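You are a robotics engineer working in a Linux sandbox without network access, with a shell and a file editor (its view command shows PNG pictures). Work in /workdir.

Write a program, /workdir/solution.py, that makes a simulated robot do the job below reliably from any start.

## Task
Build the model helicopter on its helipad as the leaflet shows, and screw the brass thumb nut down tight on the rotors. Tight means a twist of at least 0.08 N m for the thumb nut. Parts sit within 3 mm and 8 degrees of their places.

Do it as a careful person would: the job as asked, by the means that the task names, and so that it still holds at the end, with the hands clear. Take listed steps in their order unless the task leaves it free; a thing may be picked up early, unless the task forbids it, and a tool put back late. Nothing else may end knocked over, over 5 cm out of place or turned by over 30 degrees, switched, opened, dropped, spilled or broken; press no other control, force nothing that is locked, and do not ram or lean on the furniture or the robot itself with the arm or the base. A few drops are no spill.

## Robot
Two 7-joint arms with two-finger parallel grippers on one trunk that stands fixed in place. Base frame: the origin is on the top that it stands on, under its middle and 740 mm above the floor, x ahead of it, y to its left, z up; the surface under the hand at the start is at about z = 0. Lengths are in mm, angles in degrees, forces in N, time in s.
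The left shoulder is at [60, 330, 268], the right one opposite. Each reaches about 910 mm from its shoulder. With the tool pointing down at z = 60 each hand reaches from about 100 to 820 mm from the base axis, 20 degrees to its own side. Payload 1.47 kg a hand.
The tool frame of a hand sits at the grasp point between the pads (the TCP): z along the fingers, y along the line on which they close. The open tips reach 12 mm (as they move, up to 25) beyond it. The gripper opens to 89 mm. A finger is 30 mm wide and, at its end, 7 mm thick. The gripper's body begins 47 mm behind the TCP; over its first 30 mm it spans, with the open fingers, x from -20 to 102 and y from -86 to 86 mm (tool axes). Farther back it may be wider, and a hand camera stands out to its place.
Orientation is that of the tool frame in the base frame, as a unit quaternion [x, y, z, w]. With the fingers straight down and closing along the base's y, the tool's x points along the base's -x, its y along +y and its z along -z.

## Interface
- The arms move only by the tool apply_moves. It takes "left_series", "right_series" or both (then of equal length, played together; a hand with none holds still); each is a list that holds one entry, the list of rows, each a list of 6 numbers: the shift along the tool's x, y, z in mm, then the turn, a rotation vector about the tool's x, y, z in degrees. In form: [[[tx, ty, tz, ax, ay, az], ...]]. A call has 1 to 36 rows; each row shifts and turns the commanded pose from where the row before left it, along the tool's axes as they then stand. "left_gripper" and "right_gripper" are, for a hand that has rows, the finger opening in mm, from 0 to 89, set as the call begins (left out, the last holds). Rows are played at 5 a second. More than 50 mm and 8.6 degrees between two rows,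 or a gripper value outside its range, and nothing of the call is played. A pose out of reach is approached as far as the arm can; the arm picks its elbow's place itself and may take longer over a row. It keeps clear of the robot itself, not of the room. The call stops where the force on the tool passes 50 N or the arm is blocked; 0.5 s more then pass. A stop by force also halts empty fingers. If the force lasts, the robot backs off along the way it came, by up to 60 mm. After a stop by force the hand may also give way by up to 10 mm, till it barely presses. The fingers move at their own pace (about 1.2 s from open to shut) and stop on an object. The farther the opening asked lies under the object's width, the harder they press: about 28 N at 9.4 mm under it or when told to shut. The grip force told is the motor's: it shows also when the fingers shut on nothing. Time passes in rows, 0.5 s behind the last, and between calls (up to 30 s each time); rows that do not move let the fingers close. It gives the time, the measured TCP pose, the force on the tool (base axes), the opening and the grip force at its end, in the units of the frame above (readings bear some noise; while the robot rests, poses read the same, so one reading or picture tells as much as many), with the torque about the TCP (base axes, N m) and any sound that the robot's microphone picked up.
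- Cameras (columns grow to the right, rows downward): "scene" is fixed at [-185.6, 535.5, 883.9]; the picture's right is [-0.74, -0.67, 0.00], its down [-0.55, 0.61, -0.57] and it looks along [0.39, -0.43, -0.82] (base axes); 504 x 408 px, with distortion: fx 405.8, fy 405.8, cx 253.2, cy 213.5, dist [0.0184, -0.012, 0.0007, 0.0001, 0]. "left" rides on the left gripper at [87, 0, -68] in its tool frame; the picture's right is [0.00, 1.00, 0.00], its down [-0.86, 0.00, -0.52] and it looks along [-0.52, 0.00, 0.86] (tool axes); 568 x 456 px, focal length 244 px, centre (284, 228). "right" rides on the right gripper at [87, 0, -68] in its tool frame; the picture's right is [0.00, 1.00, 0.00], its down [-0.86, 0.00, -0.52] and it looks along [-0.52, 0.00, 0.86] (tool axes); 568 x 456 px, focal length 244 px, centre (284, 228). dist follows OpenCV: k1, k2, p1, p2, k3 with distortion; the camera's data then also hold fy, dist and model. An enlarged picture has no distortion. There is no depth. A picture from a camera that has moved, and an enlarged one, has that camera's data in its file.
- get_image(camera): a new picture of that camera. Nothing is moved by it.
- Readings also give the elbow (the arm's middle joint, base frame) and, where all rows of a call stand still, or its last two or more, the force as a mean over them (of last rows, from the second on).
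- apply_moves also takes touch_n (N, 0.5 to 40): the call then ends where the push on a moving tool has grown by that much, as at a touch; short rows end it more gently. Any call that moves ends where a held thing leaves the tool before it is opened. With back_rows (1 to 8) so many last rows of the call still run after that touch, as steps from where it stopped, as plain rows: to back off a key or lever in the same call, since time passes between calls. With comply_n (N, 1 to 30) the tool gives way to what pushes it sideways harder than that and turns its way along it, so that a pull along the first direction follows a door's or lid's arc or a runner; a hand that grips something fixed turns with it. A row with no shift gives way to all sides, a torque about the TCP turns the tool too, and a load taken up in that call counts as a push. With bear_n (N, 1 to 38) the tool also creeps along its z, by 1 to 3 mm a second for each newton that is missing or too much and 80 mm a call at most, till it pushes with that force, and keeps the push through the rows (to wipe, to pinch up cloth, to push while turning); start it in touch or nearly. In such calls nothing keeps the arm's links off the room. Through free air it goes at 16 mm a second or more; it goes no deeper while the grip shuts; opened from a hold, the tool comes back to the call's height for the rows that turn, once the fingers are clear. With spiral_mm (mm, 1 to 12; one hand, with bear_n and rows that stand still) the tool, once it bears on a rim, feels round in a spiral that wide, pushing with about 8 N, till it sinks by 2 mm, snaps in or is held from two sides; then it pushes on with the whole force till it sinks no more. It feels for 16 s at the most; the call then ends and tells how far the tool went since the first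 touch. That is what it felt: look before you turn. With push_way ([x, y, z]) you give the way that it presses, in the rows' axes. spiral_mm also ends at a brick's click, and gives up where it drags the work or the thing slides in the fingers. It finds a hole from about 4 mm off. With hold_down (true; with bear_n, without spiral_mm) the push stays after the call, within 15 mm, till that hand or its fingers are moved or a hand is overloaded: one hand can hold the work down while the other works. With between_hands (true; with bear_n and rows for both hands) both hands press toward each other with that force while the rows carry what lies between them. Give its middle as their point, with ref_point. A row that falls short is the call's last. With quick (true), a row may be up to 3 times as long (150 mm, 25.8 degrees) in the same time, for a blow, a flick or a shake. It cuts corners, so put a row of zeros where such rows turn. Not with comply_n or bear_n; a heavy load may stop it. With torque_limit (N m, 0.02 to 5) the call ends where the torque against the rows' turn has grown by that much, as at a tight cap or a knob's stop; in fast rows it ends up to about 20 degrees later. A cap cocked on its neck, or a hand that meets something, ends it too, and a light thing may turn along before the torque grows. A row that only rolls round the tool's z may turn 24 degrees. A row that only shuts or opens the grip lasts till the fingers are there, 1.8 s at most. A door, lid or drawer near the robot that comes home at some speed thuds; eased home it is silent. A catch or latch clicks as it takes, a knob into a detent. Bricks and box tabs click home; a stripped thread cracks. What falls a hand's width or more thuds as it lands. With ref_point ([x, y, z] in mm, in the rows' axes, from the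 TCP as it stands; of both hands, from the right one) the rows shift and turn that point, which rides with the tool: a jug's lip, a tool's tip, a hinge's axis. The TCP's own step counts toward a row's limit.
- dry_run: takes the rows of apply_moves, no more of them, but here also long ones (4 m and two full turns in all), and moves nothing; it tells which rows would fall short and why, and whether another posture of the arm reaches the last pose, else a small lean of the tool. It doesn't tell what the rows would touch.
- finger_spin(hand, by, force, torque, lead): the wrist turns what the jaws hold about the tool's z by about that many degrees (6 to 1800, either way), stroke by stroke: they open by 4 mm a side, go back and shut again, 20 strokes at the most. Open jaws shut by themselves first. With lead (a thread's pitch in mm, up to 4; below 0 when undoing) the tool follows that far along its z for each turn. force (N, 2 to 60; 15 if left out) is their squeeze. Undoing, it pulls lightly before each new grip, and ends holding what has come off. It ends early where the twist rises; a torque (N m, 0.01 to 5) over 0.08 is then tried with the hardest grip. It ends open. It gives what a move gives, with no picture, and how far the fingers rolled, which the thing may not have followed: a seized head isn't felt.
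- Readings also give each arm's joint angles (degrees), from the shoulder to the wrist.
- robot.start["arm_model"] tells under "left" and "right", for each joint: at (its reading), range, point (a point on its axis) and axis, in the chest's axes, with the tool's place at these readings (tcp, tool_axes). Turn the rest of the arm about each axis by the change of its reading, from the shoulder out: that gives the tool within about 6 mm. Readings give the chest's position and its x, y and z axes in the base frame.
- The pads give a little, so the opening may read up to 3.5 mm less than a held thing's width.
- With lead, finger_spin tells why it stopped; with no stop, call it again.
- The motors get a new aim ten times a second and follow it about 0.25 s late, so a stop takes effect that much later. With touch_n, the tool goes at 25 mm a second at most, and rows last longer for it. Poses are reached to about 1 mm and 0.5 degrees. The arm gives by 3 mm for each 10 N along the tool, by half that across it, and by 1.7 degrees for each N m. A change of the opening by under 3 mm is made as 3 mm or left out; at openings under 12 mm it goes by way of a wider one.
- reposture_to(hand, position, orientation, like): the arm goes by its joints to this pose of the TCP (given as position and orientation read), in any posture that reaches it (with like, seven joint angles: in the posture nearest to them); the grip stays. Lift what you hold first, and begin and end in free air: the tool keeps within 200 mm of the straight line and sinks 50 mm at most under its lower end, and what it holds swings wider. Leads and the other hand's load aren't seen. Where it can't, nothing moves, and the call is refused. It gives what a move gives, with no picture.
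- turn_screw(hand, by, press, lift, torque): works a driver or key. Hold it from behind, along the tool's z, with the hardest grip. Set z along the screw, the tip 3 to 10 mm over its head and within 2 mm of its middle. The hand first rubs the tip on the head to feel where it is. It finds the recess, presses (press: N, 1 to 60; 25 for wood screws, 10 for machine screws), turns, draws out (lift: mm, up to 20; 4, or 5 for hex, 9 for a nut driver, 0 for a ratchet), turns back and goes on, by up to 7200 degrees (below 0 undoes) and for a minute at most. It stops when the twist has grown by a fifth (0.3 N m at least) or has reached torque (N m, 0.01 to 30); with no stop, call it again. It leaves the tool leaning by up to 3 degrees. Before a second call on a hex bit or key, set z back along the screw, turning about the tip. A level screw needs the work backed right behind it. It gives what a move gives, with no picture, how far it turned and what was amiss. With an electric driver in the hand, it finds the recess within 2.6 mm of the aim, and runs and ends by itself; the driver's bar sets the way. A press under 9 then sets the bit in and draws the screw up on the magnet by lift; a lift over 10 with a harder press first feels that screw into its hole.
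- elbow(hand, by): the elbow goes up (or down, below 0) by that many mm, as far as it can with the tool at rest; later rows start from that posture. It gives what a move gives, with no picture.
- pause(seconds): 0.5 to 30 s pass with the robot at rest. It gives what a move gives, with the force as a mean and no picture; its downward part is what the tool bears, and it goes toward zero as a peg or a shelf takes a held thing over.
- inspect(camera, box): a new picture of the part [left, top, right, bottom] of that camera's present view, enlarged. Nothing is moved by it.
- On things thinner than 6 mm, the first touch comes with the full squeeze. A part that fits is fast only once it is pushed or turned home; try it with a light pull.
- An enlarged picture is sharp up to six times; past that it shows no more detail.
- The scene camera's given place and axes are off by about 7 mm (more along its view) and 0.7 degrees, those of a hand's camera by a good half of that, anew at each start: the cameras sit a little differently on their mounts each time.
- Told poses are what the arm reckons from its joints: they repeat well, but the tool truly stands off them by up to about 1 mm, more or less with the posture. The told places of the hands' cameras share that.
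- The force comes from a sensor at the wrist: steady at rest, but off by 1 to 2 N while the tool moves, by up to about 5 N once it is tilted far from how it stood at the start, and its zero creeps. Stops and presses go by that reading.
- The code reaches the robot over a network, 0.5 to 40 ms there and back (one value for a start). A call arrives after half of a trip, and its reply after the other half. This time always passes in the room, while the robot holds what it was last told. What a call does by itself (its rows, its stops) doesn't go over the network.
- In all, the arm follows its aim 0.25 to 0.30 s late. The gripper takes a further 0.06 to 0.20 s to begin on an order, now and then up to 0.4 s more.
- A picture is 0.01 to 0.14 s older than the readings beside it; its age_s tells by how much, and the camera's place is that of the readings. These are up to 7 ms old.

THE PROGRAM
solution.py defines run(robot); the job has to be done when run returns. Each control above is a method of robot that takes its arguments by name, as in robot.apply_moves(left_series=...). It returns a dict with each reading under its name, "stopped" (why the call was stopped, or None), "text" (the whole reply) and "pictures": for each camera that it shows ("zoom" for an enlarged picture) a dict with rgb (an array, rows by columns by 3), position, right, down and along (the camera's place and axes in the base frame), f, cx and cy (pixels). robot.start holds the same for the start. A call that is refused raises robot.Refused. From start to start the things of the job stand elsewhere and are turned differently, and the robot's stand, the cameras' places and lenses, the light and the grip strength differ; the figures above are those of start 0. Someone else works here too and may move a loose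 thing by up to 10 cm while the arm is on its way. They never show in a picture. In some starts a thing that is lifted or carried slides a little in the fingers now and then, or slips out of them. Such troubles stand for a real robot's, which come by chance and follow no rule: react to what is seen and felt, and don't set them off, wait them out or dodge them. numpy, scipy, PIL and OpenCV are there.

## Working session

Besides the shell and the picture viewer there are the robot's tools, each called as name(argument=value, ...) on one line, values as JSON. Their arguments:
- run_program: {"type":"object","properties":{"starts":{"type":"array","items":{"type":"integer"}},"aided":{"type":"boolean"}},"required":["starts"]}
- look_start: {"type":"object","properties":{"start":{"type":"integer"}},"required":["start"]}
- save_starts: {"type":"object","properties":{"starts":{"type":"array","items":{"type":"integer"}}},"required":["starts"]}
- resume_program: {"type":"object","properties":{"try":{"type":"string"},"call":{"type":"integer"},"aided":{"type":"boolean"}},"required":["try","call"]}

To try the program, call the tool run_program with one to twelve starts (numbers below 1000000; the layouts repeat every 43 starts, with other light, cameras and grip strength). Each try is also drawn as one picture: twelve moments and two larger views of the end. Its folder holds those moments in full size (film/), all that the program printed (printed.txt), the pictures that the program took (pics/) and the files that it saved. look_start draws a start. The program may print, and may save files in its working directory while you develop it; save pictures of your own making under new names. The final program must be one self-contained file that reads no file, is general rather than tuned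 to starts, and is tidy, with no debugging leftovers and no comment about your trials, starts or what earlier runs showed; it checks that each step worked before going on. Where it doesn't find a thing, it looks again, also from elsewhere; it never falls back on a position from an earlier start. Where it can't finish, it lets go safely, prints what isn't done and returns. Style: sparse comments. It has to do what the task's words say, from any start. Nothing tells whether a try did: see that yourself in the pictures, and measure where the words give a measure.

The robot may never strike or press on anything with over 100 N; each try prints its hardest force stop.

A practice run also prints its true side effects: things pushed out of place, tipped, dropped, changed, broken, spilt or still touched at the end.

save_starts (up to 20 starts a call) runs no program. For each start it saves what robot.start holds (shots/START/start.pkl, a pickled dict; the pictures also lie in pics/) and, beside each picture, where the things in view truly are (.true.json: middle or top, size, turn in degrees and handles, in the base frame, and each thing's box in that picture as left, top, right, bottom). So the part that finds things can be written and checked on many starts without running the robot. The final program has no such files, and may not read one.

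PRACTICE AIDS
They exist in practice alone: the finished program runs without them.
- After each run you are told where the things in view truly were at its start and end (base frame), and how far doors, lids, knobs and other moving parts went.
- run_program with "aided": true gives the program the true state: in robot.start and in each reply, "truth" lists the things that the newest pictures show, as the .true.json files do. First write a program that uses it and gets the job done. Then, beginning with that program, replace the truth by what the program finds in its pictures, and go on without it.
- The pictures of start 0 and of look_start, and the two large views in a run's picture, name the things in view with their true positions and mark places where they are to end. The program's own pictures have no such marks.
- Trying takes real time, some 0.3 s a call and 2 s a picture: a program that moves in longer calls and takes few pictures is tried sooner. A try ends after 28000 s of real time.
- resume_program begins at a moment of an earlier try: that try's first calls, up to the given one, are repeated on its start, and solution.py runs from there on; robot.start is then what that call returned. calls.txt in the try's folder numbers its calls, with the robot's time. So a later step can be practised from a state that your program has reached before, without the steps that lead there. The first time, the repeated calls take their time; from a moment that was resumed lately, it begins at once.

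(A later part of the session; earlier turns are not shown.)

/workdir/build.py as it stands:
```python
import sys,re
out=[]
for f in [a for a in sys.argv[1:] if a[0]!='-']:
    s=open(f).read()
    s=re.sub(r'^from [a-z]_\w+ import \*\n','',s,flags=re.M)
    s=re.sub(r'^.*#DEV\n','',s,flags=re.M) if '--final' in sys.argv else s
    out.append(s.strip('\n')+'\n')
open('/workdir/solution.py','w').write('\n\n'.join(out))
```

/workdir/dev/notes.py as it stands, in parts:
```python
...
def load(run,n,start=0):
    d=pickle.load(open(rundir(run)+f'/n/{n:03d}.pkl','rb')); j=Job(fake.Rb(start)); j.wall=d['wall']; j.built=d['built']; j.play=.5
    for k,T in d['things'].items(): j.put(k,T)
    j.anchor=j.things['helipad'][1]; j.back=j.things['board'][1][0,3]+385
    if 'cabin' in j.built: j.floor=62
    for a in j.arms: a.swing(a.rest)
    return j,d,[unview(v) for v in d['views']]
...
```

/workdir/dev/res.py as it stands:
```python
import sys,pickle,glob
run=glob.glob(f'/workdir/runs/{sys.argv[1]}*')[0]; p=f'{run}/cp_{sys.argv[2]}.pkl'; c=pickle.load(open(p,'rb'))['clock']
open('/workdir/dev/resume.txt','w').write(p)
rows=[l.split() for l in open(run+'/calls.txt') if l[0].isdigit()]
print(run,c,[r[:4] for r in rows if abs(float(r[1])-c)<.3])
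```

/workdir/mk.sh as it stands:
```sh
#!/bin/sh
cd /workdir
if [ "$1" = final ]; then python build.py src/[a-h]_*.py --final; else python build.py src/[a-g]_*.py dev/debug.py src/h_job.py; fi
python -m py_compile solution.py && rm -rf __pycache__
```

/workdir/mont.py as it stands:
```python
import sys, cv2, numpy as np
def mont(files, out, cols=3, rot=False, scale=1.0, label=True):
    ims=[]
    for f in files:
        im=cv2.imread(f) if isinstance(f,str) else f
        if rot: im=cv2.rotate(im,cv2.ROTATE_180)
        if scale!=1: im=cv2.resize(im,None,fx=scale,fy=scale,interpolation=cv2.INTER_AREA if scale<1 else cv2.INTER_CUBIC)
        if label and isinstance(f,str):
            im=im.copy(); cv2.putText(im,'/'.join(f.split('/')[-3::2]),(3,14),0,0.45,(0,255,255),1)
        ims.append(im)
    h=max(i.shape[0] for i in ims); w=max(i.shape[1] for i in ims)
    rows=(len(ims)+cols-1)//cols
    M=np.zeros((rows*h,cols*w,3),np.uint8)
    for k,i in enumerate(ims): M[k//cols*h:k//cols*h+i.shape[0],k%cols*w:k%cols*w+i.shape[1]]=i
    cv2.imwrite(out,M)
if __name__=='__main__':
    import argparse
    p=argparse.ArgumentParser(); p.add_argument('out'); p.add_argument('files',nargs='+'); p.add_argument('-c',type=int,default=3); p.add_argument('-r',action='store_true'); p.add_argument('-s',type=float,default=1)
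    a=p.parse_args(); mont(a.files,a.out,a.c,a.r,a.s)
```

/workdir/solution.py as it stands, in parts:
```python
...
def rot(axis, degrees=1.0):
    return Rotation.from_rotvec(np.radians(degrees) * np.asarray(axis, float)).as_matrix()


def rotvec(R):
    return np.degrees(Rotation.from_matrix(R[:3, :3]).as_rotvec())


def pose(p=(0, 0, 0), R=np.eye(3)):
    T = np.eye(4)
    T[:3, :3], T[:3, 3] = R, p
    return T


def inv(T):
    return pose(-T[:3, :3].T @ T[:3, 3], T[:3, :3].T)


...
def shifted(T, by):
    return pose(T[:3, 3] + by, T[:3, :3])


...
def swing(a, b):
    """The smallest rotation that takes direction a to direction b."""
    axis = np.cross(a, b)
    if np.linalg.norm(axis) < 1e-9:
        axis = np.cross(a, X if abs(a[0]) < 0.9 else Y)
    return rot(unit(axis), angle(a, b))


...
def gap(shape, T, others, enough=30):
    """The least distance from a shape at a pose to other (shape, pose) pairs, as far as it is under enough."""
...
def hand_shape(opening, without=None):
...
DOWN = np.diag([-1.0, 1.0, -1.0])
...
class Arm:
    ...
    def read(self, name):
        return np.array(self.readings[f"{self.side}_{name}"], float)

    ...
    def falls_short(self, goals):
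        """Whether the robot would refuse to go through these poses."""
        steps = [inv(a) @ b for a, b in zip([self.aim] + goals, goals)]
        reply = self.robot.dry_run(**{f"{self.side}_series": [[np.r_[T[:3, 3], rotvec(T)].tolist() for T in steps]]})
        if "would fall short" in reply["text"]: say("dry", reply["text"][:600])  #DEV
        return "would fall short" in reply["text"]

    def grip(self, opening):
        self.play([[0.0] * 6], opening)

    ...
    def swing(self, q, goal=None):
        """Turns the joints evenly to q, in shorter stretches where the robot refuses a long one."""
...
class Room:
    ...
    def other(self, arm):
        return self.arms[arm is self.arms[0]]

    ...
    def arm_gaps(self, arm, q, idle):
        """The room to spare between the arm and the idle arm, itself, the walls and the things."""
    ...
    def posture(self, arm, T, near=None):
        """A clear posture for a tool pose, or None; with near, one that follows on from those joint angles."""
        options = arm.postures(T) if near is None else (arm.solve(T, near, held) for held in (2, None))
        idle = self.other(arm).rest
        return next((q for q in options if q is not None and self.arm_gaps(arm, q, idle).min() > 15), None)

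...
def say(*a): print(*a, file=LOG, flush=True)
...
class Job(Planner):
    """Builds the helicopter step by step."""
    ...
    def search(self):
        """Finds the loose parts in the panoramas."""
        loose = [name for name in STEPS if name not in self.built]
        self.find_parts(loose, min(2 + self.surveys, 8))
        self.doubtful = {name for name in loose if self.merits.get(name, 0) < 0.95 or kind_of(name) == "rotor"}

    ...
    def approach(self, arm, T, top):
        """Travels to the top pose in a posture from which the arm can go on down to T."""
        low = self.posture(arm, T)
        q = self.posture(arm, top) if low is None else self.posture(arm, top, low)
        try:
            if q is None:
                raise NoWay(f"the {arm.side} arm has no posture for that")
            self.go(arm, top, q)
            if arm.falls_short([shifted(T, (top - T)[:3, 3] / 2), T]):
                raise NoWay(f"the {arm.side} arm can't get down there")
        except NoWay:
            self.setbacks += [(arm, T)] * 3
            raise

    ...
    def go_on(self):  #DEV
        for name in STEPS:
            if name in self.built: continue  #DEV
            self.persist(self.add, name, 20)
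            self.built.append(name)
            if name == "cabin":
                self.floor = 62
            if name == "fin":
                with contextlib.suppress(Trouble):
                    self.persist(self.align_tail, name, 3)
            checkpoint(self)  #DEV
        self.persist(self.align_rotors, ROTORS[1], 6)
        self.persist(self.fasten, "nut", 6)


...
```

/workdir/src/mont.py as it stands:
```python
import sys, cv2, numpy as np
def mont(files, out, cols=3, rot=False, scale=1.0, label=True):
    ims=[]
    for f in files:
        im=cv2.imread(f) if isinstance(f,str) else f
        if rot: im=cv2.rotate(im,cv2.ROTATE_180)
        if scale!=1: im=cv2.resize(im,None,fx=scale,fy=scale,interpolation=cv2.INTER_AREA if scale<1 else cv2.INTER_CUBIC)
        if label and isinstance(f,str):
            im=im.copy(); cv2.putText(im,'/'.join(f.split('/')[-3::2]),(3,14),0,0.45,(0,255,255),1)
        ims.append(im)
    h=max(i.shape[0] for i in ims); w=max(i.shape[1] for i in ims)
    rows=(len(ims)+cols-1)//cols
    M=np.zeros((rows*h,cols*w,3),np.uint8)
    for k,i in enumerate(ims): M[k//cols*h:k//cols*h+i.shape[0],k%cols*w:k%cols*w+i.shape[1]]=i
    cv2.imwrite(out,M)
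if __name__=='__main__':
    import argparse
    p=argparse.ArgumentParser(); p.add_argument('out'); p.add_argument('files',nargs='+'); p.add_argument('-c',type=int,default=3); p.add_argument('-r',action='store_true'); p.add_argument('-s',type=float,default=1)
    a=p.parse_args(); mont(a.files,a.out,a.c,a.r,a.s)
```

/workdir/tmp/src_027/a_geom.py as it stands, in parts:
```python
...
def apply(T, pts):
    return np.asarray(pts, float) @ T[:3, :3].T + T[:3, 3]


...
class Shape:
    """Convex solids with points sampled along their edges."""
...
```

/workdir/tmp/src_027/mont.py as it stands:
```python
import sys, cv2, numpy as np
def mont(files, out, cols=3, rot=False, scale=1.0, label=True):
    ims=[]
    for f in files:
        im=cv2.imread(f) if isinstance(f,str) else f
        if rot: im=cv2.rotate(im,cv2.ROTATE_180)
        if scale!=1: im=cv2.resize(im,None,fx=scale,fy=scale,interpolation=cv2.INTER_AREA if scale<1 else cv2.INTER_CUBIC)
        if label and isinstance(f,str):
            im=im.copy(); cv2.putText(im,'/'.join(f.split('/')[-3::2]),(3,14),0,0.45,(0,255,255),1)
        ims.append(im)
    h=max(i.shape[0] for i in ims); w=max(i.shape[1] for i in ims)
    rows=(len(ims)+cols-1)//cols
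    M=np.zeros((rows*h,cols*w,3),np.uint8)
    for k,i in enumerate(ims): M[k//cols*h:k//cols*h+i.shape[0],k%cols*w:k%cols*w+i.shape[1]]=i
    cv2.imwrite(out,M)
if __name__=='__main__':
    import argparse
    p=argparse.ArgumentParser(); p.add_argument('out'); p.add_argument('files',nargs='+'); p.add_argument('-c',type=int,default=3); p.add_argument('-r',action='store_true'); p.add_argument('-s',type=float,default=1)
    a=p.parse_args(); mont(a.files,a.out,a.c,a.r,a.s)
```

run_program(starts=[12], aided=true)

```text
start 12: the program ran to its end; ended at 1 s after 24 calls; force stops 0; side effects: none; picture: runs/034_start12/film.png
truly, at the start (base frame, mm): helipad middle [229.0, -56.0, 37.0], turned -102.0 degrees; landing gear middle [160.0, 229.0, 16.0], turned -29.0 degrees; cabin middle [302.0, 328.0, 63.0], turned -169.0 degrees; canopy middle [193.0, -387.0, 21.0], turned -179.0 degrees; tail boom middle [371.0, 177.0, 23.0], turned -180.0 degrees; tail fin middle [152.0, -362.0, 25.0], turned 10.0 degrees; engine cowl middle [423.0, -80.0, 16.0], turned 94.0 degrees; rotor middle [349.0, -25.0, 15.0], turned -90.0 degrees; rotor middle [335.0, -326.0, 15.0], turned 93.0 degrees; rotor spacer middle [257.0, 210.0, 14.0], turned 81.0 degrees; thumb nut middle [279.0, -380.0, 15.0], turned -33.0 degrees; tray middle [160.0, -810.0, 15.0], turned -90.0 degrees; dabber middle [170.0, -960.0, 30.0], turned -90.0 degrees; helicopter leaflet middle [556.0, -45.0, 133.0], turned -90.0 degrees; helicopter project board middle [285.0, -45.0, 6.0], turned -90.0 degrees
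truly, at the end (base frame, mm): helipad middle [229.0, -56.0, 37.0], turned -102.0 degrees; landing gear middle [160.0, 229.0, 16.0], turned -29.0 degrees; cabin middle [302.0, 328.0, 63.0], turned -169.0 degrees; canopy middle [193.0, -387.0, 21.0], turned -179.0 degrees; tail boom middle [371.0, 177.0, 23.0], turned -180.0 degrees; tail fin middle [152.0, -362.0, 25.0], turned 10.0 degrees; engine cowl middle [423.0, -80.0, 16.0], turned 94.0 degrees; rotor middle [349.0, -25.0, 15.0], turned -90.0 degrees; rotor middle [335.0, -326.0, 15.0], turned 93.0 degrees; rotor spacer middle [257.0, 210.0, 14.0], turned 81.0 degrees; thumb nut middle [279.0, -380.0, 15.0], turned -33.0 degrees; tray middle [160.0, -810.0, 15.0], turned -90.0 degrees; dabber middle [170.0, -960.0, 30.0], turned -90.0 degrees; helicopter leaflet middle [556.0, -45.0, 133.0], turned -90.0 degrees; helicopter project board middle [285.0, -45.0, 6.0], turned -90.0 degrees
```

```bash
cd /workdir && cat runs/034_start12/log.txt
```

```text
left 0 0 0 mine False -70 t0.8 left hand would fall short: row 1 (row 1: the arm would meet the other arm; short by 158.0 mm and 0.0 degrees; no clear posture reaches the last pose from here)
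left 0 0 180 mine False -30 t1.0 left hand would fall short: row 1 (row 1: the arm would meet the other arm; short by 179.0 mm and 56.0 degrees; no clear posture reaches the last pose from here)
left 30 0 0 mine False -34 t0.9 left hand would fall short: row 1 (row 1: the arm would meet the other arm; short by 161.0 mm and 9.0 degrees; no clear posture reaches the last pose from here)
left 30 0 180 mine False 2 t1.0 left hand would fall short: row 1 (row 1: the arm is stretched; short by 11.0 mm and 3.0 degrees; no clear posture reaches the last pose from here)
left 50 0 0 mine False 5 t0.9 left hand would fall short: row 1 (row 1: the arm would meet the other arm; short by 121.0 mm and 10.0 degrees; no clear posture reaches the last pose from here)
left 50 0 180 mine False 5 t0.8 left hand would fall short: row 1 (row 1: the arm is stretched; short by 218.0 mm and 69.0 degrees; no clear posture reaches the last pose from here)
left 50 60 0 mine True -14 t0.9 left hand would fall short: row 1 (row 1: the arm would meet the other arm; short by 117.0 mm and 16.0 degrees; no clear posture reaches the last pose from here)
left 50 60 90 mine True -3 t1.0 left hand would fall short: row 1 (row 1: the arm would meet the robot's body; short by 40.0 mm and 10.0 degrees; no clear posture reaches the last pose from here)
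left 50 60 180 mine True -14 t1.0 left hand would fall short: row 1 (row 1: joint 1 at its end (1 is at the shoulder); short by 127.0 mm and 28.0 degrees; no clear posture reaches the last pose from here)
left 50 -60 180 mine False 0 t0.7 left hand would fall short: row 1 (row 1: the arm is stretched; short by 230.0 mm and 49.0 degrees; no clear posture reaches the last pose from here)
left 70 90 180 mine False -32 t1.1 left hand would fall short: row 1 (row 1: the arm would meet the robot's body; short by 88.0 mm and 17.0 degrees; no clear posture reaches the last pose from here)
left 70 -90 180 mine False 0 t0.7 left hand would fall short: row 1 (row 1: the arm would meet the other arm; short by 314.0 mm and 57.0 degrees; no clear posture reaches the last pose from here)
right 0 0 0 mine False -70 t0.7 right hand would fall short: row 1 (row 1: joint 4, 7 at its end (1 is at the shoulder); short by 92.0 mm and 0.0 degrees; no clear posture reaches the last pose from here)
right 0 0 180 mine False -30 t1.0 right hand would fall short: row 1 (row 1: the arm would meet the robot's body; short by 162.0 mm and 75.0 degrees; no clear posture reaches the last pose from here)
right 30 0 0 mine True -34 t0.7 right hand would fall short: row 1 (row 1: the arm would meet the robot's body; short by 33.0 mm and 3.0 degrees; no clear posture reaches the last pose from here; it does with the tool turned by [0.0, 15.0, 0.0] degrees about the base axes)
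right 30 0 180 mine True 2 t0.8 right hand would fall short: row 1 (row 1: the arm would meet the robot's body; short by 199.0 mm and 94.0 degrees; another posture of the arm reaches the last pose)
right 50 0 0 mine True 5 t0.7 every row is in reach
right 50 0 180 mine True 5 t0.7 right hand would fall short: row 1 (row 1: the arm would meet the robot's body; short by 235.0 mm and 110.0 degrees; another posture of the arm reaches the last pose)
right 50 60 0 mine True -14 t0.6 right hand would fall short: row 1 (row 1: the arm would meet the robot's body; short by 106.0 mm and 20.0 degrees; no clear posture reaches the last pose from here)
right 50 60 90 mine True -3 t1.0 right hand would fall short: row 1 (row 1: the arm would meet the robot's body; short by 8.0 mm and 3.0 degrees; no clear posture reaches the last pose from here)
right 50 60 180 mine True -14 t0.6 right hand would fall short: row 1 (row 1: joint 4 at its end (1 is at the shoulder); short by 243.0 mm and 76.0 degrees; no clear posture reaches the last pose from here)
right 50 -60 180 mine True 0 t0.9 right hand would fall short: row 1 (row 1: the arm would meet the robot's body; short by 6.0 mm and 2.0 degrees; no clear posture reaches the last pose from here; it does with the tool turned by [-13.0, 1.0, 8.0] degrees about the base axes)
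right 70 90 180 mine True -32 t0.5 right hand would fall short: row 1 (row 1: joint 4 at its end (1 is at the shoulder); short by 271.0 mm and 72.0 degrees; no clear posture reaches the last pose from here)
right 70 -90 180 mine True 0 t0.9 right hand would fall short: row 1 (row 1: the arm would meet the robot's body; short by 33.0 mm and 9.0 degrees; no clear posture reaches the last pose from here; it does with the tool turned by [0.0, 10.0, 28.0] degrees about the base axes)
```

```bash
cd /workdir && ./mk.sh; sed -i 's/self.persist(self.add, name, 20)/self.persist(self.add, name, 7)/' solution.py; python - <<'E'
s=open('/workdir/solution.py').read()
s=s.replace('''            if arm.falls_short([shifted(T, (top - T)[:3, 3] / 2), T]):''','''            say("approach", arm.side, "q", arm.joints, "low", low, "gaps", self.arm_gaps(arm, low, self.other(arm).joints) if low is not None else 0, "T", T[:3, 3], T[:3, 2], T[:3, 0], "top", (top - T)[:3, 3], "plinth", gap(hand_shape(20), T, self.plinths, 90))
            if arm.falls_short([shifted(T, (top - T)[:3, 3] / 2), T]):''')
open('/workdir/solution.py','w').write(s)
E
python dev/res.py 033_start12 cowl
```

```text
/workdir/runs/033_start12 321.6 [['254', '321.6', 's', 'pause'], ['255', '321.7', 's', 'inspect']]
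```

resume_program(try="033_start12", call=255, aided=true)

```text
start 12: the program ran to its end; ended at 548 s after 99 calls; force stops 0; side effects: none; picture: runs/035_start12/film.png
truly, at the start (base frame, mm): helipad middle [229.0, -56.0, 37.0], turned -102.0 degrees; landing gear middle [160.0, 229.0, 16.0], turned -29.0 degrees; cabin middle [302.0, 328.0, 63.0], turned -169.0 degrees; canopy middle [193.0, -387.0, 21.0], turned -179.0 degrees; tail boom middle [371.0, 177.0, 23.0], turned -180.0 degrees; tail fin middle [152.0, -362.0, 25.0], turned 10.0 degrees; engine cowl middle [423.0, -80.0, 16.0], turned 94.0 degrees; rotor middle [349.0, -25.0, 15.0], turned -90.0 degrees; rotor middle [335.0, -326.0, 15.0], turned 93.0 degrees; rotor spacer middle [257.0, 210.0, 14.0], turned 81.0 degrees; thumb nut middle [279.0, -380.0, 15.0], turned -33.0 degrees; tray middle [160.0, -810.0, 15.0], turned -90.0 degrees; dabber middle [170.0, -960.0, 30.0], turned -90.0 degrees; helicopter leaflet middle [556.0, -45.0, 133.0], turned -90.0 degrees; helicopter project board middle [285.0, -45.0, 6.0], turned -90.0 degrees
truly, at the end (base frame, mm): helipad middle [229.0, -55.0, 37.0], turned -102.0 degrees; landing gear middle [219.0, -104.0, 34.0], turned 78.0 degrees; cabin middle [218.0, -107.0, 96.0], turned -102.0 degrees; canopy middle [209.0, -152.0, 70.0], turned -102.0 degrees; tail boom middle [239.0, -7.0, 77.0], turned -101.0 degrees; tail fin middle [152.0, -362.0, 25.0], turned 10.0 degrees; engine cowl middle [220.0, -100.0, 91.0], turned -102.0 degrees; rotor middle [349.0, -25.0, 15.0], turned -90.0 degrees; rotor middle [335.0, -326.0, 15.0], turned 93.0 degrees; rotor spacer middle [257.0, 210.0, 14.0], turned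 81.0 degrees; thumb nut middle [279.0, -380.0, 15.0], turned -33.0 degrees
the left arm can't get down there; trying again
the right arm can't get down there; trying again
the left arm has no posture for that; trying again
the right arm can't get down there; trying again
the right arm can't get down there; trying again
the right arm can't get down there; trying again
the left arm can't get down there; trying again
Not finished: the fin could not be got right. Still to do: fin, rotor, spacer, second rotor, nut, tightening the nut.
```

```bash
cd /workdir && grep -v "^#" runs/035_start12/log.txt | cut -c1-330
```

```text
== fin seat l c111/67 w6+16 lean 20>20 s11 d7.5 at [ 150.6 -363.4    8. ] 321.7
approach left q [72.8 59.7  2.1 49.4 19.  74.  78.4] low [75.4 62.1  0.  53.1 21.6 67.9 76.8] gaps [ 69.1 294.5 191.  155.4 100.3] T [ 163.6 -361.1   45.4] [-0.3 -0.1 -0.9] [ 0.9  0.2 -0.3] top [16.8  3.  49.2] plinth 1.8584182585501736
dry left hand would fall short: row 2 (row 2: the arm would meet the robot's body; short by 26.0 mm and 0.0 degrees; no clear posture reaches the last pose from here)
!! the left arm can't get down there
== fin seat r c136/67 w6+16 lean 20>20 s11 d7.5 at [ 152.2 -362.3    8. ] 352.9
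approach right q [  87.3   24.7 -102.1  154.2 -161.1  -51.2  136.2] low [  68.1   22.9  -82.1  157.7 -158.   -40.   133.9] gaps [450.6  63.  147.3 282.4 111.7] T [ 165.2 -360.1   45.4] [-0.3 -0.1 -0.9] [ 0.9  0.2 -0.3] top [16.9  2.8 49.2] plinth 3.362353757876761
dry right hand would fall short: row 2 (row 2: the arm would meet the robot's body; short by 15.0 mm and 0.0 degrees; no clear posture reaches the last pose from here)
!! the right arm can't get down there
== fin ASIDE l c122/72 w6+16 lean 40>29 s8 d2.2 at [ 151.9 -362.6    8. ] 393.5
!! the left arm has no posture for that
== fin ASIDE r c171/84 w6+16 lean 50>32 s-8 d0.7 at [ 151.9 -362.6    8. ] 413.9
approach right q [  40.7   41.8  -47.3  129.6 -166.3  -70.9  -32.2] low [  41.9   50.   -48.2  135.4 -158.   -62.1  -40.4] gaps [435.3  72.5 120.4 202.6  52.9] T [ 172.1 -359.2   42.3] [-0.8 -0.1 -0.6] [-0.6 -0.1  0.8] top [37.8  6.3 51.3] plinth 3.6630660684629426
dry right hand would fall short: row 2 (row 2: the arm would meet the robot's body; short by 7.0 mm and 0.0 degrees; no clear posture reaches the last pose from here; it does with the tool turned by [10.0, 23.0, -16.0] degrees about the base axes)
!! the right arm can't get down there
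== fin ASIDE r c139/75 w6+16 lean 40>29 s11 d4.5 at [ 151.2 -362.3    8. ] 450.0
approach right q [  1.3 -14.6  -1.4 158.9  -6.6  75.6  -5.6] low [ -1.8  -9.2   0.  166.7  -8.1  62.3  -4.8] gaps [534.5 113.  223.7 291.6  96.1] T [ 169.3 -359.3   41.4] [-0.6 -0.1 -0.8] [ 0.8  0.1 -0.6] top [31.7  5.3 53.4] plinth 2.699511471090972
dry right hand would fall short: row 2 (row 2: the arm would meet the robot's body; short by 10.0 mm and 0.0 degrees; no clear posture reaches the last pose from here; it does with the tool turned by [2.0, -15.0, 0.0] degrees about the base axes)
!! the right arm can't get down there
== fin seat r c349/67 w6+16 lean 20>20 s11 d7.5 at [ 151.7 -362.7    8. ] 477.2
approach right q [  86.8   24.6 -101.7  154.  -161.4  -51.2  136.6] low [  68.1   23.   -82.3  157.8 -158.   -39.9  133.8] gaps [450.7  62.6 147.4 282.8 111.7] T [ 164.7 -360.5   45.4] [-0.3 -0.1 -0.9] [ 0.9  0.2 -0.3] top [16.9  2.8 49.2] plinth 2.9515133532353843
dry right hand would fall short: row 2 (row 2: the arm would meet the robot's body; short by 15.0 mm and 0.0 degrees; no clear posture reaches the last pose from here; it does with the tool turned by [12.0, -9.0, -4.0] degrees about the base axes)
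!! the right arm can't get down there
== fin seat l c359/109 w6+16 lean 23>20 s11 d7.5 at [ 151.8 -362.5    8. ] 518.4
approach left q [75.1 43.3 -0.8 80.3 28.5 49.6 68.6] low [76.5 49.9  0.  78.  29.6 44.8 68.2] gaps [ 61.8 282.1 205.6 155.8  53.9] T [ 164.1 -356.8   45. ] [-0.3 -0.3 -0.9] [ 0.9  0.2 -0.3] top [14.8 13.  52.4] plinth 2.2466611312232345
dry left hand would fall short: row 1, 2 (row 1: the arm would meet the robot's body; short by 7.0 mm and 0.0 degrees; no clear posture reaches the last pose from here)
!! the left arm can't get down there
TRUTH 10 gear 0.3/0; cabin 0.5/0; canopy 1.2/0; boom 0.6/1; fin 426.0/112; cowl 0.8/0; rotor 177.9/12; rotor 266.9/15; spacer 333.5/0; nut 311.4/0 clock 548.2
```

```bash
cd /workdir && ./mk.sh; cat >> solution.py <<'E'

def run(robot):
    import re
    job = Job(robot); arm, other = job.arms; rng = np.random.default_rng(1); out = []
    other.swing(other.rest)
    G = pose((300, -150, 200), DOWN); arm.swing(job.posture(arm, G), G)
    for opening, n in (22, 170), (60, 50):
        arm.grip(opening)
        for i in range(n):
            az = rng.uniform(10, 75); out_dir = rot(Z, az) @ X
            lean, way, yaw = rng.uniform(0, 60), az + rng.uniform(-70, 70), rng.uniform(-140, 140)
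            R = rot(rot(Z, way) @ Y, lean) @ rot(Z, yaw) @ DOWN
            A = pose(other.base * (1, 1, 0) + out_dir * 260 + Z * rng.uniform(25, 60), R); B = shifted(A, -out_dir * 220)
            rows = [np.r_[D[:3, 3], rotvec(D)].tolist() for D in (inv(arm.tool) @ A, inv(A) @ B)]
            t = robot.dry_run(left_series=[rows])["text"]
            m = re.search(r"short: row 2 \(row 2: ([^;]*); short by ([\d.]+) mm and ([\d.]+)", t)
            if m: out.append((opening, shifted(B, out_dir * float(m[2])), m[1], float(m[3])))
    pickle.dump((out, other.base), open("data.pkl", "wb"))
E
```

```text
(no output)
```

run_program(starts=[12], aided=true)

```text
start 12: the program ran to its end; ended at 18 s after 225 calls; force stops 0; side effects: none; picture: runs/036_start12/film.png
truly, at the start (base frame, mm): helipad middle [229.0, -56.0, 37.0], turned -102.0 degrees; landing gear middle [160.0, 229.0, 16.0], turned -29.0 degrees; cabin middle [302.0, 328.0, 63.0], turned -169.0 degrees; canopy middle [193.0, -387.0, 21.0], turned -179.0 degrees; tail boom middle [371.0, 177.0, 23.0], turned -180.0 degrees; tail fin middle [152.0, -362.0, 25.0], turned 10.0 degrees; engine cowl middle [423.0, -80.0, 16.0], turned 94.0 degrees; rotor middle [349.0, -25.0, 15.0], turned -90.0 degrees; rotor middle [335.0, -326.0, 15.0], turned 93.0 degrees; rotor spacer middle [257.0, 210.0, 14.0], turned 81.0 degrees; thumb nut middle [279.0, -380.0, 15.0], turned -33.0 degrees; tray middle [160.0, -810.0, 15.0], turned -90.0 degrees; dabber middle [170.0, -960.0, 30.0], turned -90.0 degrees; helicopter leaflet middle [556.0, -45.0, 133.0], turned -90.0 degrees; helicopter project board middle [285.0, -45.0, 6.0], turned -90.0 degrees
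truly, at the end (base frame, mm): helipad middle [229.0, -56.0, 37.0], turned -102.0 degrees; landing gear middle [160.0, 229.0, 16.0], turned -29.0 degrees; cabin middle [302.0, 328.0, 63.0], turned -169.0 degrees; canopy middle [193.0, -387.0, 21.0], turned -179.0 degrees; tail boom middle [371.0, 177.0, 23.0], turned -180.0 degrees; tail fin middle [152.0, -362.0, 25.0], turned 10.0 degrees; engine cowl middle [423.0, -80.0, 16.0], turned 94.0 degrees; rotor middle [349.0, -25.0, 15.0], turned -90.0 degrees; rotor middle [335.0, -326.0, 15.0], turned 93.0 degrees; rotor spacer middle [257.0, 210.0, 14.0], turned 81.0 degrees; thumb nut middle [279.0, -380.0, 15.0], turned -33.0 degrees; helicopter project board middle [285.0, -45.0, 6.0], turned -90.0 degrees; helicopter leaflet middle [556.0, -45.0, 133.0], turned -90.0 degrees
```

```bash
cd /workdir && cat > tmp/pl1.py <<'E'
import sys; sys.path.insert(0,'/workdir/dev')
from notes import *
data,base=pickle.load(open('/workdir/runs/036_start12/data.pkl','rb'))
print(len(data),collections.Counter(d[2] for d in data),base)
rows=collections.defaultdict(list)
for w,T,why,deg in data:
    if 'meet' not in why: continue
    h=hand_shape(w); r=[np.linalg.norm((apply(T,Shape([s],step=3).probes)-base)[:,:2],axis=1).min() for s in h.solids]
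    i=int(np.argmin(r)); rows[w,why[-10:],i if i<3 else 3+(i-3)%3].append(min(r))
for k in sorted(rows): print(k,len(rows[k]),np.percentile(rows[k],[0,25,50,75,100]).round())
E
python tmp/pl1.py
```

```text
192 Counter({"the arm would meet the robot's body": 188, 'the arm would meet the other arm': 2, 'joint 7 at its end (1 is at the shoulder)': 1, 'the arm is stretched': 1}) [  59.9 -329.9  268.1]
(22, ' other arm', 1) 1 [54. 54. 54. 54. 54.]
(22, "bot's body", 1) 44 [38. 56. 65. 74. 86.]
(22, "bot's body", 2) 38 [ 48.  57.  62.  66. 143.]
(22, "bot's body", 3) 47 [64. 75. 78. 81. 84.]
(22, "bot's body", 5) 17 [64. 76. 80. 82. 84.]
(60, ' other arm', 1) 1 [52. 52. 52. 52. 52.]
(60, "bot's body", 2) 13 [57. 59. 60. 60. 73.]
(60, "bot's body", 3) 18 [73. 75. 80. 83. 85.]
(60, "bot's body", 5) 11 [66. 69. 72. 74. 80.]
```

```bash
cd /workdir && ./mk.sh && wc -l src/*.py solution.py && cat src/a_geom.py src/b_models.py
```

```text
   194 src/a_geom.py
   133 src/b_models.py
   150 src/c_vision.py
   215 src/d_arm.py
   148 src/e_room.py
   326 src/f_find.py
   233 src/g_plan.py
   606 src/h_job.py
    19 src/mont.py
  2067 solution.py
  4091 total
import collections
import contextlib
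import functools
import itertools

import cv2
import numpy as np
from scipy.sparse.csgraph import dijkstra
from scipy.spatial import ConvexHull
from scipy.spatial.transform import Rotation

X, Y, Z = np.eye(3)


def unit(v):
    return v / np.maximum(np.linalg.norm(v, axis=-1, keepdims=True), 1e-12)


def rot(axis, degrees=1.0):
    return Rotation.from_rotvec(np.radians(degrees) * np.asarray(axis, float)).as_matrix()


def rotvec(R):
    return np.degrees(Rotation.from_matrix(R[:3, :3]).as_rotvec())


def pose(p=(0, 0, 0), R=np.eye(3)):
    T = np.eye(4)
    T[:3, :3], T[:3, 3] = R, p
    return T


def inv(T):
    return pose(-T[:3, :3].T @ T[:3, 3], T[:3, :3].T)


def apply(T, pts):
    return np.asarray(pts, float) @ T[:3, :3].T + T[:3, 3]


def shifted(T, by):
    return pose(T[:3, 3] + by, T[:3, :3])


def angle(a, b):
    return np.degrees(np.arccos(np.clip(np.dot(unit(a), unit(b)), -1, 1)))


def swing(a, b):
    """The smallest rotation that takes direction a to direction b."""
    axis = np.cross(a, b)
    if np.linalg.norm(axis) < 1e-9:
        axis = np.cross(a, X if abs(a[0]) < 0.9 else Y)
    return rot(unit(axis), angle(a, b))


class Solid:
    """A convex body lofted between two rings of points."""

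    def __init__(self, a, b, colour):
        a, b = np.array(a, float), np.array(b, float)
        n = len(a)
        self.points, self.colour = np.vstack([a, b]), colour
        self.faces = [a, b] + [np.array([a[i], a[(i + 1) % n], b[(i + 1) % n], b[i]]) for i in range(n)]
        middles = np.array([f.mean(0) for f in self.faces])
        normals = unit(np.array([np.cross(f - m, np.roll(f, -1, 0) - m).sum(0) for f, m in zip(self.faces, middles)]))
        normals *= np.sign(np.sum(normals * (middles - self.points.mean(0)), 1))[:, None]
        self.normals, self.offsets = normals, np.sum(normals * middles, 1)
        self.edges = []
        for i in range(n):
            j, side = (i + 1) % n, normals[2 + i]
            self.edges += [(a[i], a[j], normals[0], side, 0), (b[i], b[j], normals[1], side, 0),
                           (a[j], b[j], side, normals[2 + j], 0)]


def level(outline, z):
    return [(x, y, z) for x, y in outline]


def prism(outline, z0, z1, colour, top=None):
    return Solid(level(outline, z0), level(outline if top is None else top, z1), colour)


def mirrored(half):
    return list(half) + [(x, -y) for x, y in half[::-1]]


def circle(x, y, r, n=24, phase=0):
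    return [(x + r * np.cos(a), y + r * np.sin(a)) for a in (np.arange(n) + phase) * 2 * np.pi / n]


def rect(x0, x1, y0, y1):
    return [(x0, y0), (x1, y0), (x1, y1), (x0, y1)]


def chamfered(x0, x1, y, cx, cy):
    return mirrored([(x0, cy - y), (x0 + cx, -y), (x1 - cx, -y), (x1, cy - y)])


def marking(ring, normal, bright):
    """Edges of a painted shape or hole; bright is +1 if its inside is the lighter side, -1 if the darker."""
    ring, normal = np.array(ring, float), np.array(normal, float)
    if np.cross(ring - ring.mean(0), np.roll(ring, -1, 0) - ring.mean(0)).sum(0) @ normal < 0:
        ring = ring[::-1]
    return [(p, q, normal, normal, bright) for p, q in zip(ring, np.roll(ring, -1, 0))]


class Shape:
    """Convex solids with points sampled along their edges."""

    def __init__(self, solids, markings=(), step=1.5):
        self.solids, self.markings = solids, markings
        self.points = np.vstack([s.points for s in solids])
        self.normals = np.vstack([s.normals for s in solids])
        self.offsets = np.concatenate([s.offsets for s in solids])
        self.first = np.cumsum([0] + [len(s.offsets) for s in solids[:-1]])
        self.low, self.high = self.points.min(0), self.points.max(0)
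        self.middle, self.radius = (self.low + self.high) / 2, np.linalg.norm(self.high - self.low) / 2
        edges = [e for s in solids for e in s.edges] + list(markings)
        p, q, n1, n2, bright = (np.array(c) for c in zip(*edges))
        count = np.maximum(1, np.round(np.linalg.norm(q - p, axis=1) / step)).astype(int)
        k = np.repeat(np.arange(len(p)), count)
        t = np.concatenate([(np.arange(c) + 0.5) / c for c in count])
        at = p[k] + (q - p)[k] * t[:, None]
        painted = k >= len(edges) - len(markings)
        beside = unit(np.cross(unit(n1 + n2)[k], (q - p)[k]))
        buried = (self.distance(at + 0.12 * unit(n1 + n2)[k] + 0.2 * beside) < 0) & \
                 (self.distance(at + 0.12 * unit(n1 + n2)[k] - 0.2 * beside) < 0)
        flush = np.zeros(len(k), bool)
        for n in (n1[k], n2[k]):
            onward = unit(np.cross(n, (q - p)[k]))
            flat = [(self.distance(at + s * onward - 0.1 * n) < 0) & (self.distance(at + s * onward + 0.1 * n) > 0)
                    for s in (0.5, -0.5)]
            flush |= flat[0] & flat[1]
        keep = painted | ~(buried | flush)
        k, self.at = k[keep], at[keep]
        self.tangent, self.n1, self.n2, self.bright = unit(q - p)[k], n1[k], n2[k], bright[k]
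        self.d1, self.d2 = np.sum(self.at * self.n1, 1), np.sum(self.at * self.n2, 1)
        self.sharp = painted[keep] | (np.sum(self.n1 * self.n2, 1) < 0.9)
        self.probes = np.vstack([self.points, self.at[np.unique(np.round(self.at / 3), axis=0, return_index=True)[1]]])

    def skin(self):
        """Points spread over the surface, with their normals and colours."""
        triangles = [(f[0], f[i], f[i + 1], n, s.colour) for s in self.solids
                     for f, n in zip(s.faces, s.normals) for i in range(1, len(f) - 1)]
        a, b, c, normals, colours = (np.array(column) for column in zip(*triangles))
        area = np.cumsum(np.linalg.norm(np.cross(b - a, c - a), axis=1))
        k = np.searchsorted(area, (np.arange(240) + 0.5) / 240 * area[-1])
        w = np.random.default_rng(0).dirichlet((1, 1, 1), len(k))
        pts = a[k] * w[:, :1] + b[k] * w[:, 1:2] + c[k] * w[:, 2:] + 0.5 * normals[k]
        free = self.distance(pts) > 0
        return pts[free], normals[k][free], colours[k][free]

    def distance(self, pts):
        """A lower bound of each point's distance from the shape; negative inside."""
        return np.maximum.reduceat(pts @ self.normals.T - self.offsets, self.first, axis=1).min(1)

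    def least_distance(self, pts, enough):
        near = pts[np.maximum(self.low - pts, pts - self.high).max(1) < enough]
        return min(enough, self.distance(near).min()) if len(near) else enough

    def hides(self, pts, eye, grow=-0.15):
        """Whether the shape lies between each point and the eye."""
        gap = self.offsets + grow - pts @ self.normals.T
        rate = (eye - pts) @ self.normals.T
        t = gap / np.where(np.abs(rate) < 1e-9, 1e-9, rate)
        enter = np.maximum.reduceat(np.where(rate <= -1e-9, t, 0), self.first, axis=1)
        leave = np.minimum.reduceat(np.where(rate > -1e-9, t, 1), self.first, axis=1)
        return (np.maximum(enter, 0) < np.minimum(leave, 1)).any(1)

    def seen_edges(self, eye, most=2000):
        """Indices of the edge points in sight from the eye, and which of them lie on an outline."""
        f1, f2 = self.n1 @ eye > self.d1, self.n2 @ eye > self.d2
        k = np.flatnonzero((f1 != f2) | (f1 & self.sharp))
        k = k[::len(k) // most + 1]
        k = k[~self.hides(self.at[k], eye)]
        return k, (f1 != f2)[k]


def joined(placed):
    """One shape made of (shape, offset) pairs."""
    return Shape([Solid(*np.split(s.points + at, 2), s.colour) for shape, at in placed for s in shape.solids],
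                 [(p + at, q + at, *rest) for shape, at in placed for p, q, *rest in shape.markings], 2)


def gap(shape, T, others, enough=30):
    """The least distance from a shape at a pose to other (shape, pose) pairs, as far as it is under enough."""
    for other, P in others:
        if np.linalg.norm(apply(P, other.middle) - apply(T, shape.middle)) < shape.radius + other.radius + enough:
            between = inv(P) @ T
            enough = other.least_distance(apply(between, shape.probes), enough)
            enough = shape.least_distance(apply(inv(between), other.probes), enough)
    return enough
from a_geom import *

# Parts are modelled upright, nose toward +x, with their underside at z = 0.


def pin(x, y, z0, z1, colour="wood", tip=1.8):
    return [prism(circle(x, y, 3, 16), z0, z1 - 1.5, colour),
            prism(circle(x, y, 3, 16), z1 - 1.5, z1, colour, circle(x, y, tip, 16))]


def holes(spots, z, up):
    return [e for x, y in spots for e in marking(level(circle(x, y, 3.2), z), Z * up, -1)]


def side_panels(y, boxes, bright):
    return [e for s in (-1, 1) for box in boxes
            for e in marking([(x, s * y, z) for x, z in rect(*box)], Y * s, bright)]


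def bar(section, x0, x1, colour):
    return Solid([(x0, y, z) for y, z in section], [(x1, y, z) for y, z in section], colour)


def helipad_shape():
    solids = [prism(rect(-135, 135, -55, 55), 0, 18, "slate"), prism(circle(-78, 0, 5), 18, 57, "wood")]
    paint = [(rect(-131.5, 131.5, -51.4, 51.4), 1), (rect(-129.9, 129.9, -49.9, 49.9), -1),
             (circle(52.3, 0, 49.8, 64), 1), (circle(52.3, 0, 46, 64), -1), ([(108.3, -18), (126, 0), (108.3, 18)], 1)]
    return Shape(solids + pin(33, 0, 18, 42) + pin(67, 0, 18, 42),
                 [e for ring, bright in paint for e in marking(level(ring, 18.2), Z, bright)], 3)


def gear_shape():
    solids = [prism(chamfered(-27, 27, 12.8, 3.5, 3), 7, 15, "dark")]
    skid = [(y + np.sign(y), z + np.sign(z)) for y, z in circle(0, 0, 2, 20, 0.5)]
    for s in (-1, 1):
        solids.append(bar([(25 * s + y, 3 + z) for y, z in skid], -41.6, 41.6, "dark"))
        leg = [(14 * s, 15), (27 * s, 5.5), (23 * s, 4), (12 * s, 11)]
        solids += [bar(leg, x - 3, x + 3, "dark") for x in (-20, 20)]
    spots = [(-17, 0), (17, 0)]
    return Shape(solids, holes(spots, 15, 1) + holes(spots, 7, -1))


def cabin_shape():
    solids = [prism(rect(-35, 29, -22, 22), 0, 42, "grey"),
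              prism(mirrored([(29, -22), (55, -18), (65, -8)]), 0, 16, "grey"),
              prism(mirrored([(-65, -12), (-35, -21.8)]), 0, 24, "grey")]
    solids += pin(-3, 0, 42, 110, "brass", 2) + pin(-23, 0, 42, 51) + pin(44, -8, 16, 25) + pin(44, 8, 16, 25)
    solids += pin(-58, 0, 24, 33) + pin(-45, 0, 24, 33)
    panels = side_panels(22, [(-27, -9, 24, 37), (1, 19, 24, 37), (-34, 28, 10, 17)], 0)
    return Shape(solids, panels + holes([(-20, 0), (14, 0)], 0, -1))


def boom_shape():
    solids = [prism(mirrored([(-66, -7), (36, -11), (66, -11)]), 0, 15, "grey"),
              prism(rect(-36, -18, -24, 24), 9.5, 12.5, "orange")]
    return Shape(solids + pin(-58, 0, 15, 24) + pin(-45, 0, 15, 24), holes([(44, 0), (57, 0)], 0, -1))


def canopy_shape():
    base, top = mirrored([(-17, -21), (7, -17.5), (17, -8)]), mirrored([(-17, -17.5), (-7, -15), (-2, -7.5)])
    return Shape([prism(base, 0, 12, "blue"), prism(base, 12, 25, "blue", top)], holes([(-3, -8), (-3, 8)], 0, -1), 1)


def fin_shape():
    outline = [(-11, 12), (17, 12), (-3, 33), (-17, 33)]
    blade = Solid([(x, -3, z) for x, z in outline], [(x, 3, z) for x, z in outline], "red")
    return Shape([prism(chamfered(-11, 17, 7, 2, 2), 0, 12, "red"), blade], holes([(-3.5, 0), (9.5, 0)], 0, -1), 1)


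def cowl_shape():
    spots = [(-16, 0), (4, 0)]
    return Shape([prism(mirrored([(-26, -12), (-18, -17), (18, -17), (26, -9)]), 0, 16, "white")],
                 holes(spots, 16, 1) + holes(spots, 0, -1) + side_panels(17, [(-12, 10, 5, 11)], -1), 1)


def rotor_shape():
    solids = [prism(circle(0, 0, 11), 0, 14, "grey")]
    for x0, x1, colour in (-104, -88, "yellow"), (-88, 88, "dark"), (88, 104, "yellow"):
        solids.append(prism(rect(x0, x1, -6.4, 6.4), 8, 11, colour))
    tips = [e for x0 in (-104, 88) for z, up in ((11, 1), (8, -1))
            for e in marking(level(rect(x0, x0 + 16, -6.4, 6.4), z), Z * up, 1)[1 if x0 < 0 else 3::4]]
    return Shape(solids, holes([(0, 0)], 14, 1) + holes([(0, 0)], 0, -1) + tips)


def spacer_shape():
    rim, face = circle(0, 0, 8), circle(0, 0, 7.5)
    return Shape([prism(face, 0, 0.5, "steel", rim), prism(rim, 0.5, 11.5, "steel"), prism(rim, 11.5, 12, "steel", face)],
                 holes([(0, 0)], 12, 1) + holes([(0, 0)], 0, -1), 1)


def nut_shape():
    return Shape([prism(circle(0, 0, 13), 4, 13, "brass"), prism(circle(0, 0, 7), 0, 4, "brass")],
                 holes([(0, 0)], 13, 1) + holes([(0, 0)], 0, -1), 1)


def leaflet_shape():
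    """A tent of card; the origin lies at the middle of its printed face's lower edge."""
    outline = [(0, 0), (193, 0), (135, 265)]
    return Shape([Solid([(x, -210, z) for x, z in outline], [(x, 210, z) for x, z in outline], "white")], step=6)


def board_shape():
    strips = [prism(rect(82, 108, y - 4, y + 4), 8, 11, "wood") for y in (215, 300)]
    return Shape([prism(rect(-140, 140, -380, 380), 0, 8, "green")] + strips, step=3)


TABLE = Shape([prism(rect(-300, 1200, -1200, 1200), -400, 0, "wood")], step=1000), np.eye(4)
TRUNK = Shape([prism(rect(-300, 75, -55, 55), 0, 130, "dark"), prism(rect(-200, -50, -60, 60), 700, 950, "dark"),
               prism(rect(-45, 15, -25, 25), 130, 700, "dark", rect(-190, -130, -25, 25))], step=20), np.eye(4)
PLINTH = Shape([prism(circle(0, 0, 79), 0, 290, "grey")], step=15)
SHAPES = {"board": board_shape(), "leaflet": leaflet_shape(),
          "helipad": helipad_shape(), "gear": gear_shape(), "cabin": cabin_shape(), "boom": boom_shape(),
          "canopy": canopy_shape(), "fin": fin_shape(), "cowl": cowl_shape(), "rotor": rotor_shape(),
          "spacer": spacer_shape(), "nut": nut_shape()}


def fingertip(opening):
    """How far the tips reach beyond the TCP: the fingers swing on 55 mm links."""
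    return np.sqrt(55 ** 2 - (opening / 2 - 9) ** 2) - 30


@functools.lru_cache(maxsize=None)
def hand_shape(opening, without=None):
    tip, y = fingertip(opening), opening / 2
    solids = [prism(rect(-20, 20, -52, 52), -77, -47, "hand"), prism(rect(-43, 43, -64, 64), -160, -77, "hand"),
              prism(rect(68, 102, -24, 24), -98, -55, "camera")]
    for s in (-1, 1):
        solids += [prism(rect(-15, 15, s * y, s * (y + 7)), tip - 48, tip, "finger"),
                   prism(rect(-13, 13, s * (y + 7), s * (y + 27)), tip - 48, tip - 13, "hand",
                         rect(-13, 13, s * (y + 7), s * (y + 13))),
                   prism(rect(-19, 19, s * 10, s * max(50, y + 42)), -77, tip - 46, "hand",
                         rect(-19, 19, s * (y + 3), s * (y + 36)))]
    return Shape([s for s in solids if s.colour != without], step=6)
```

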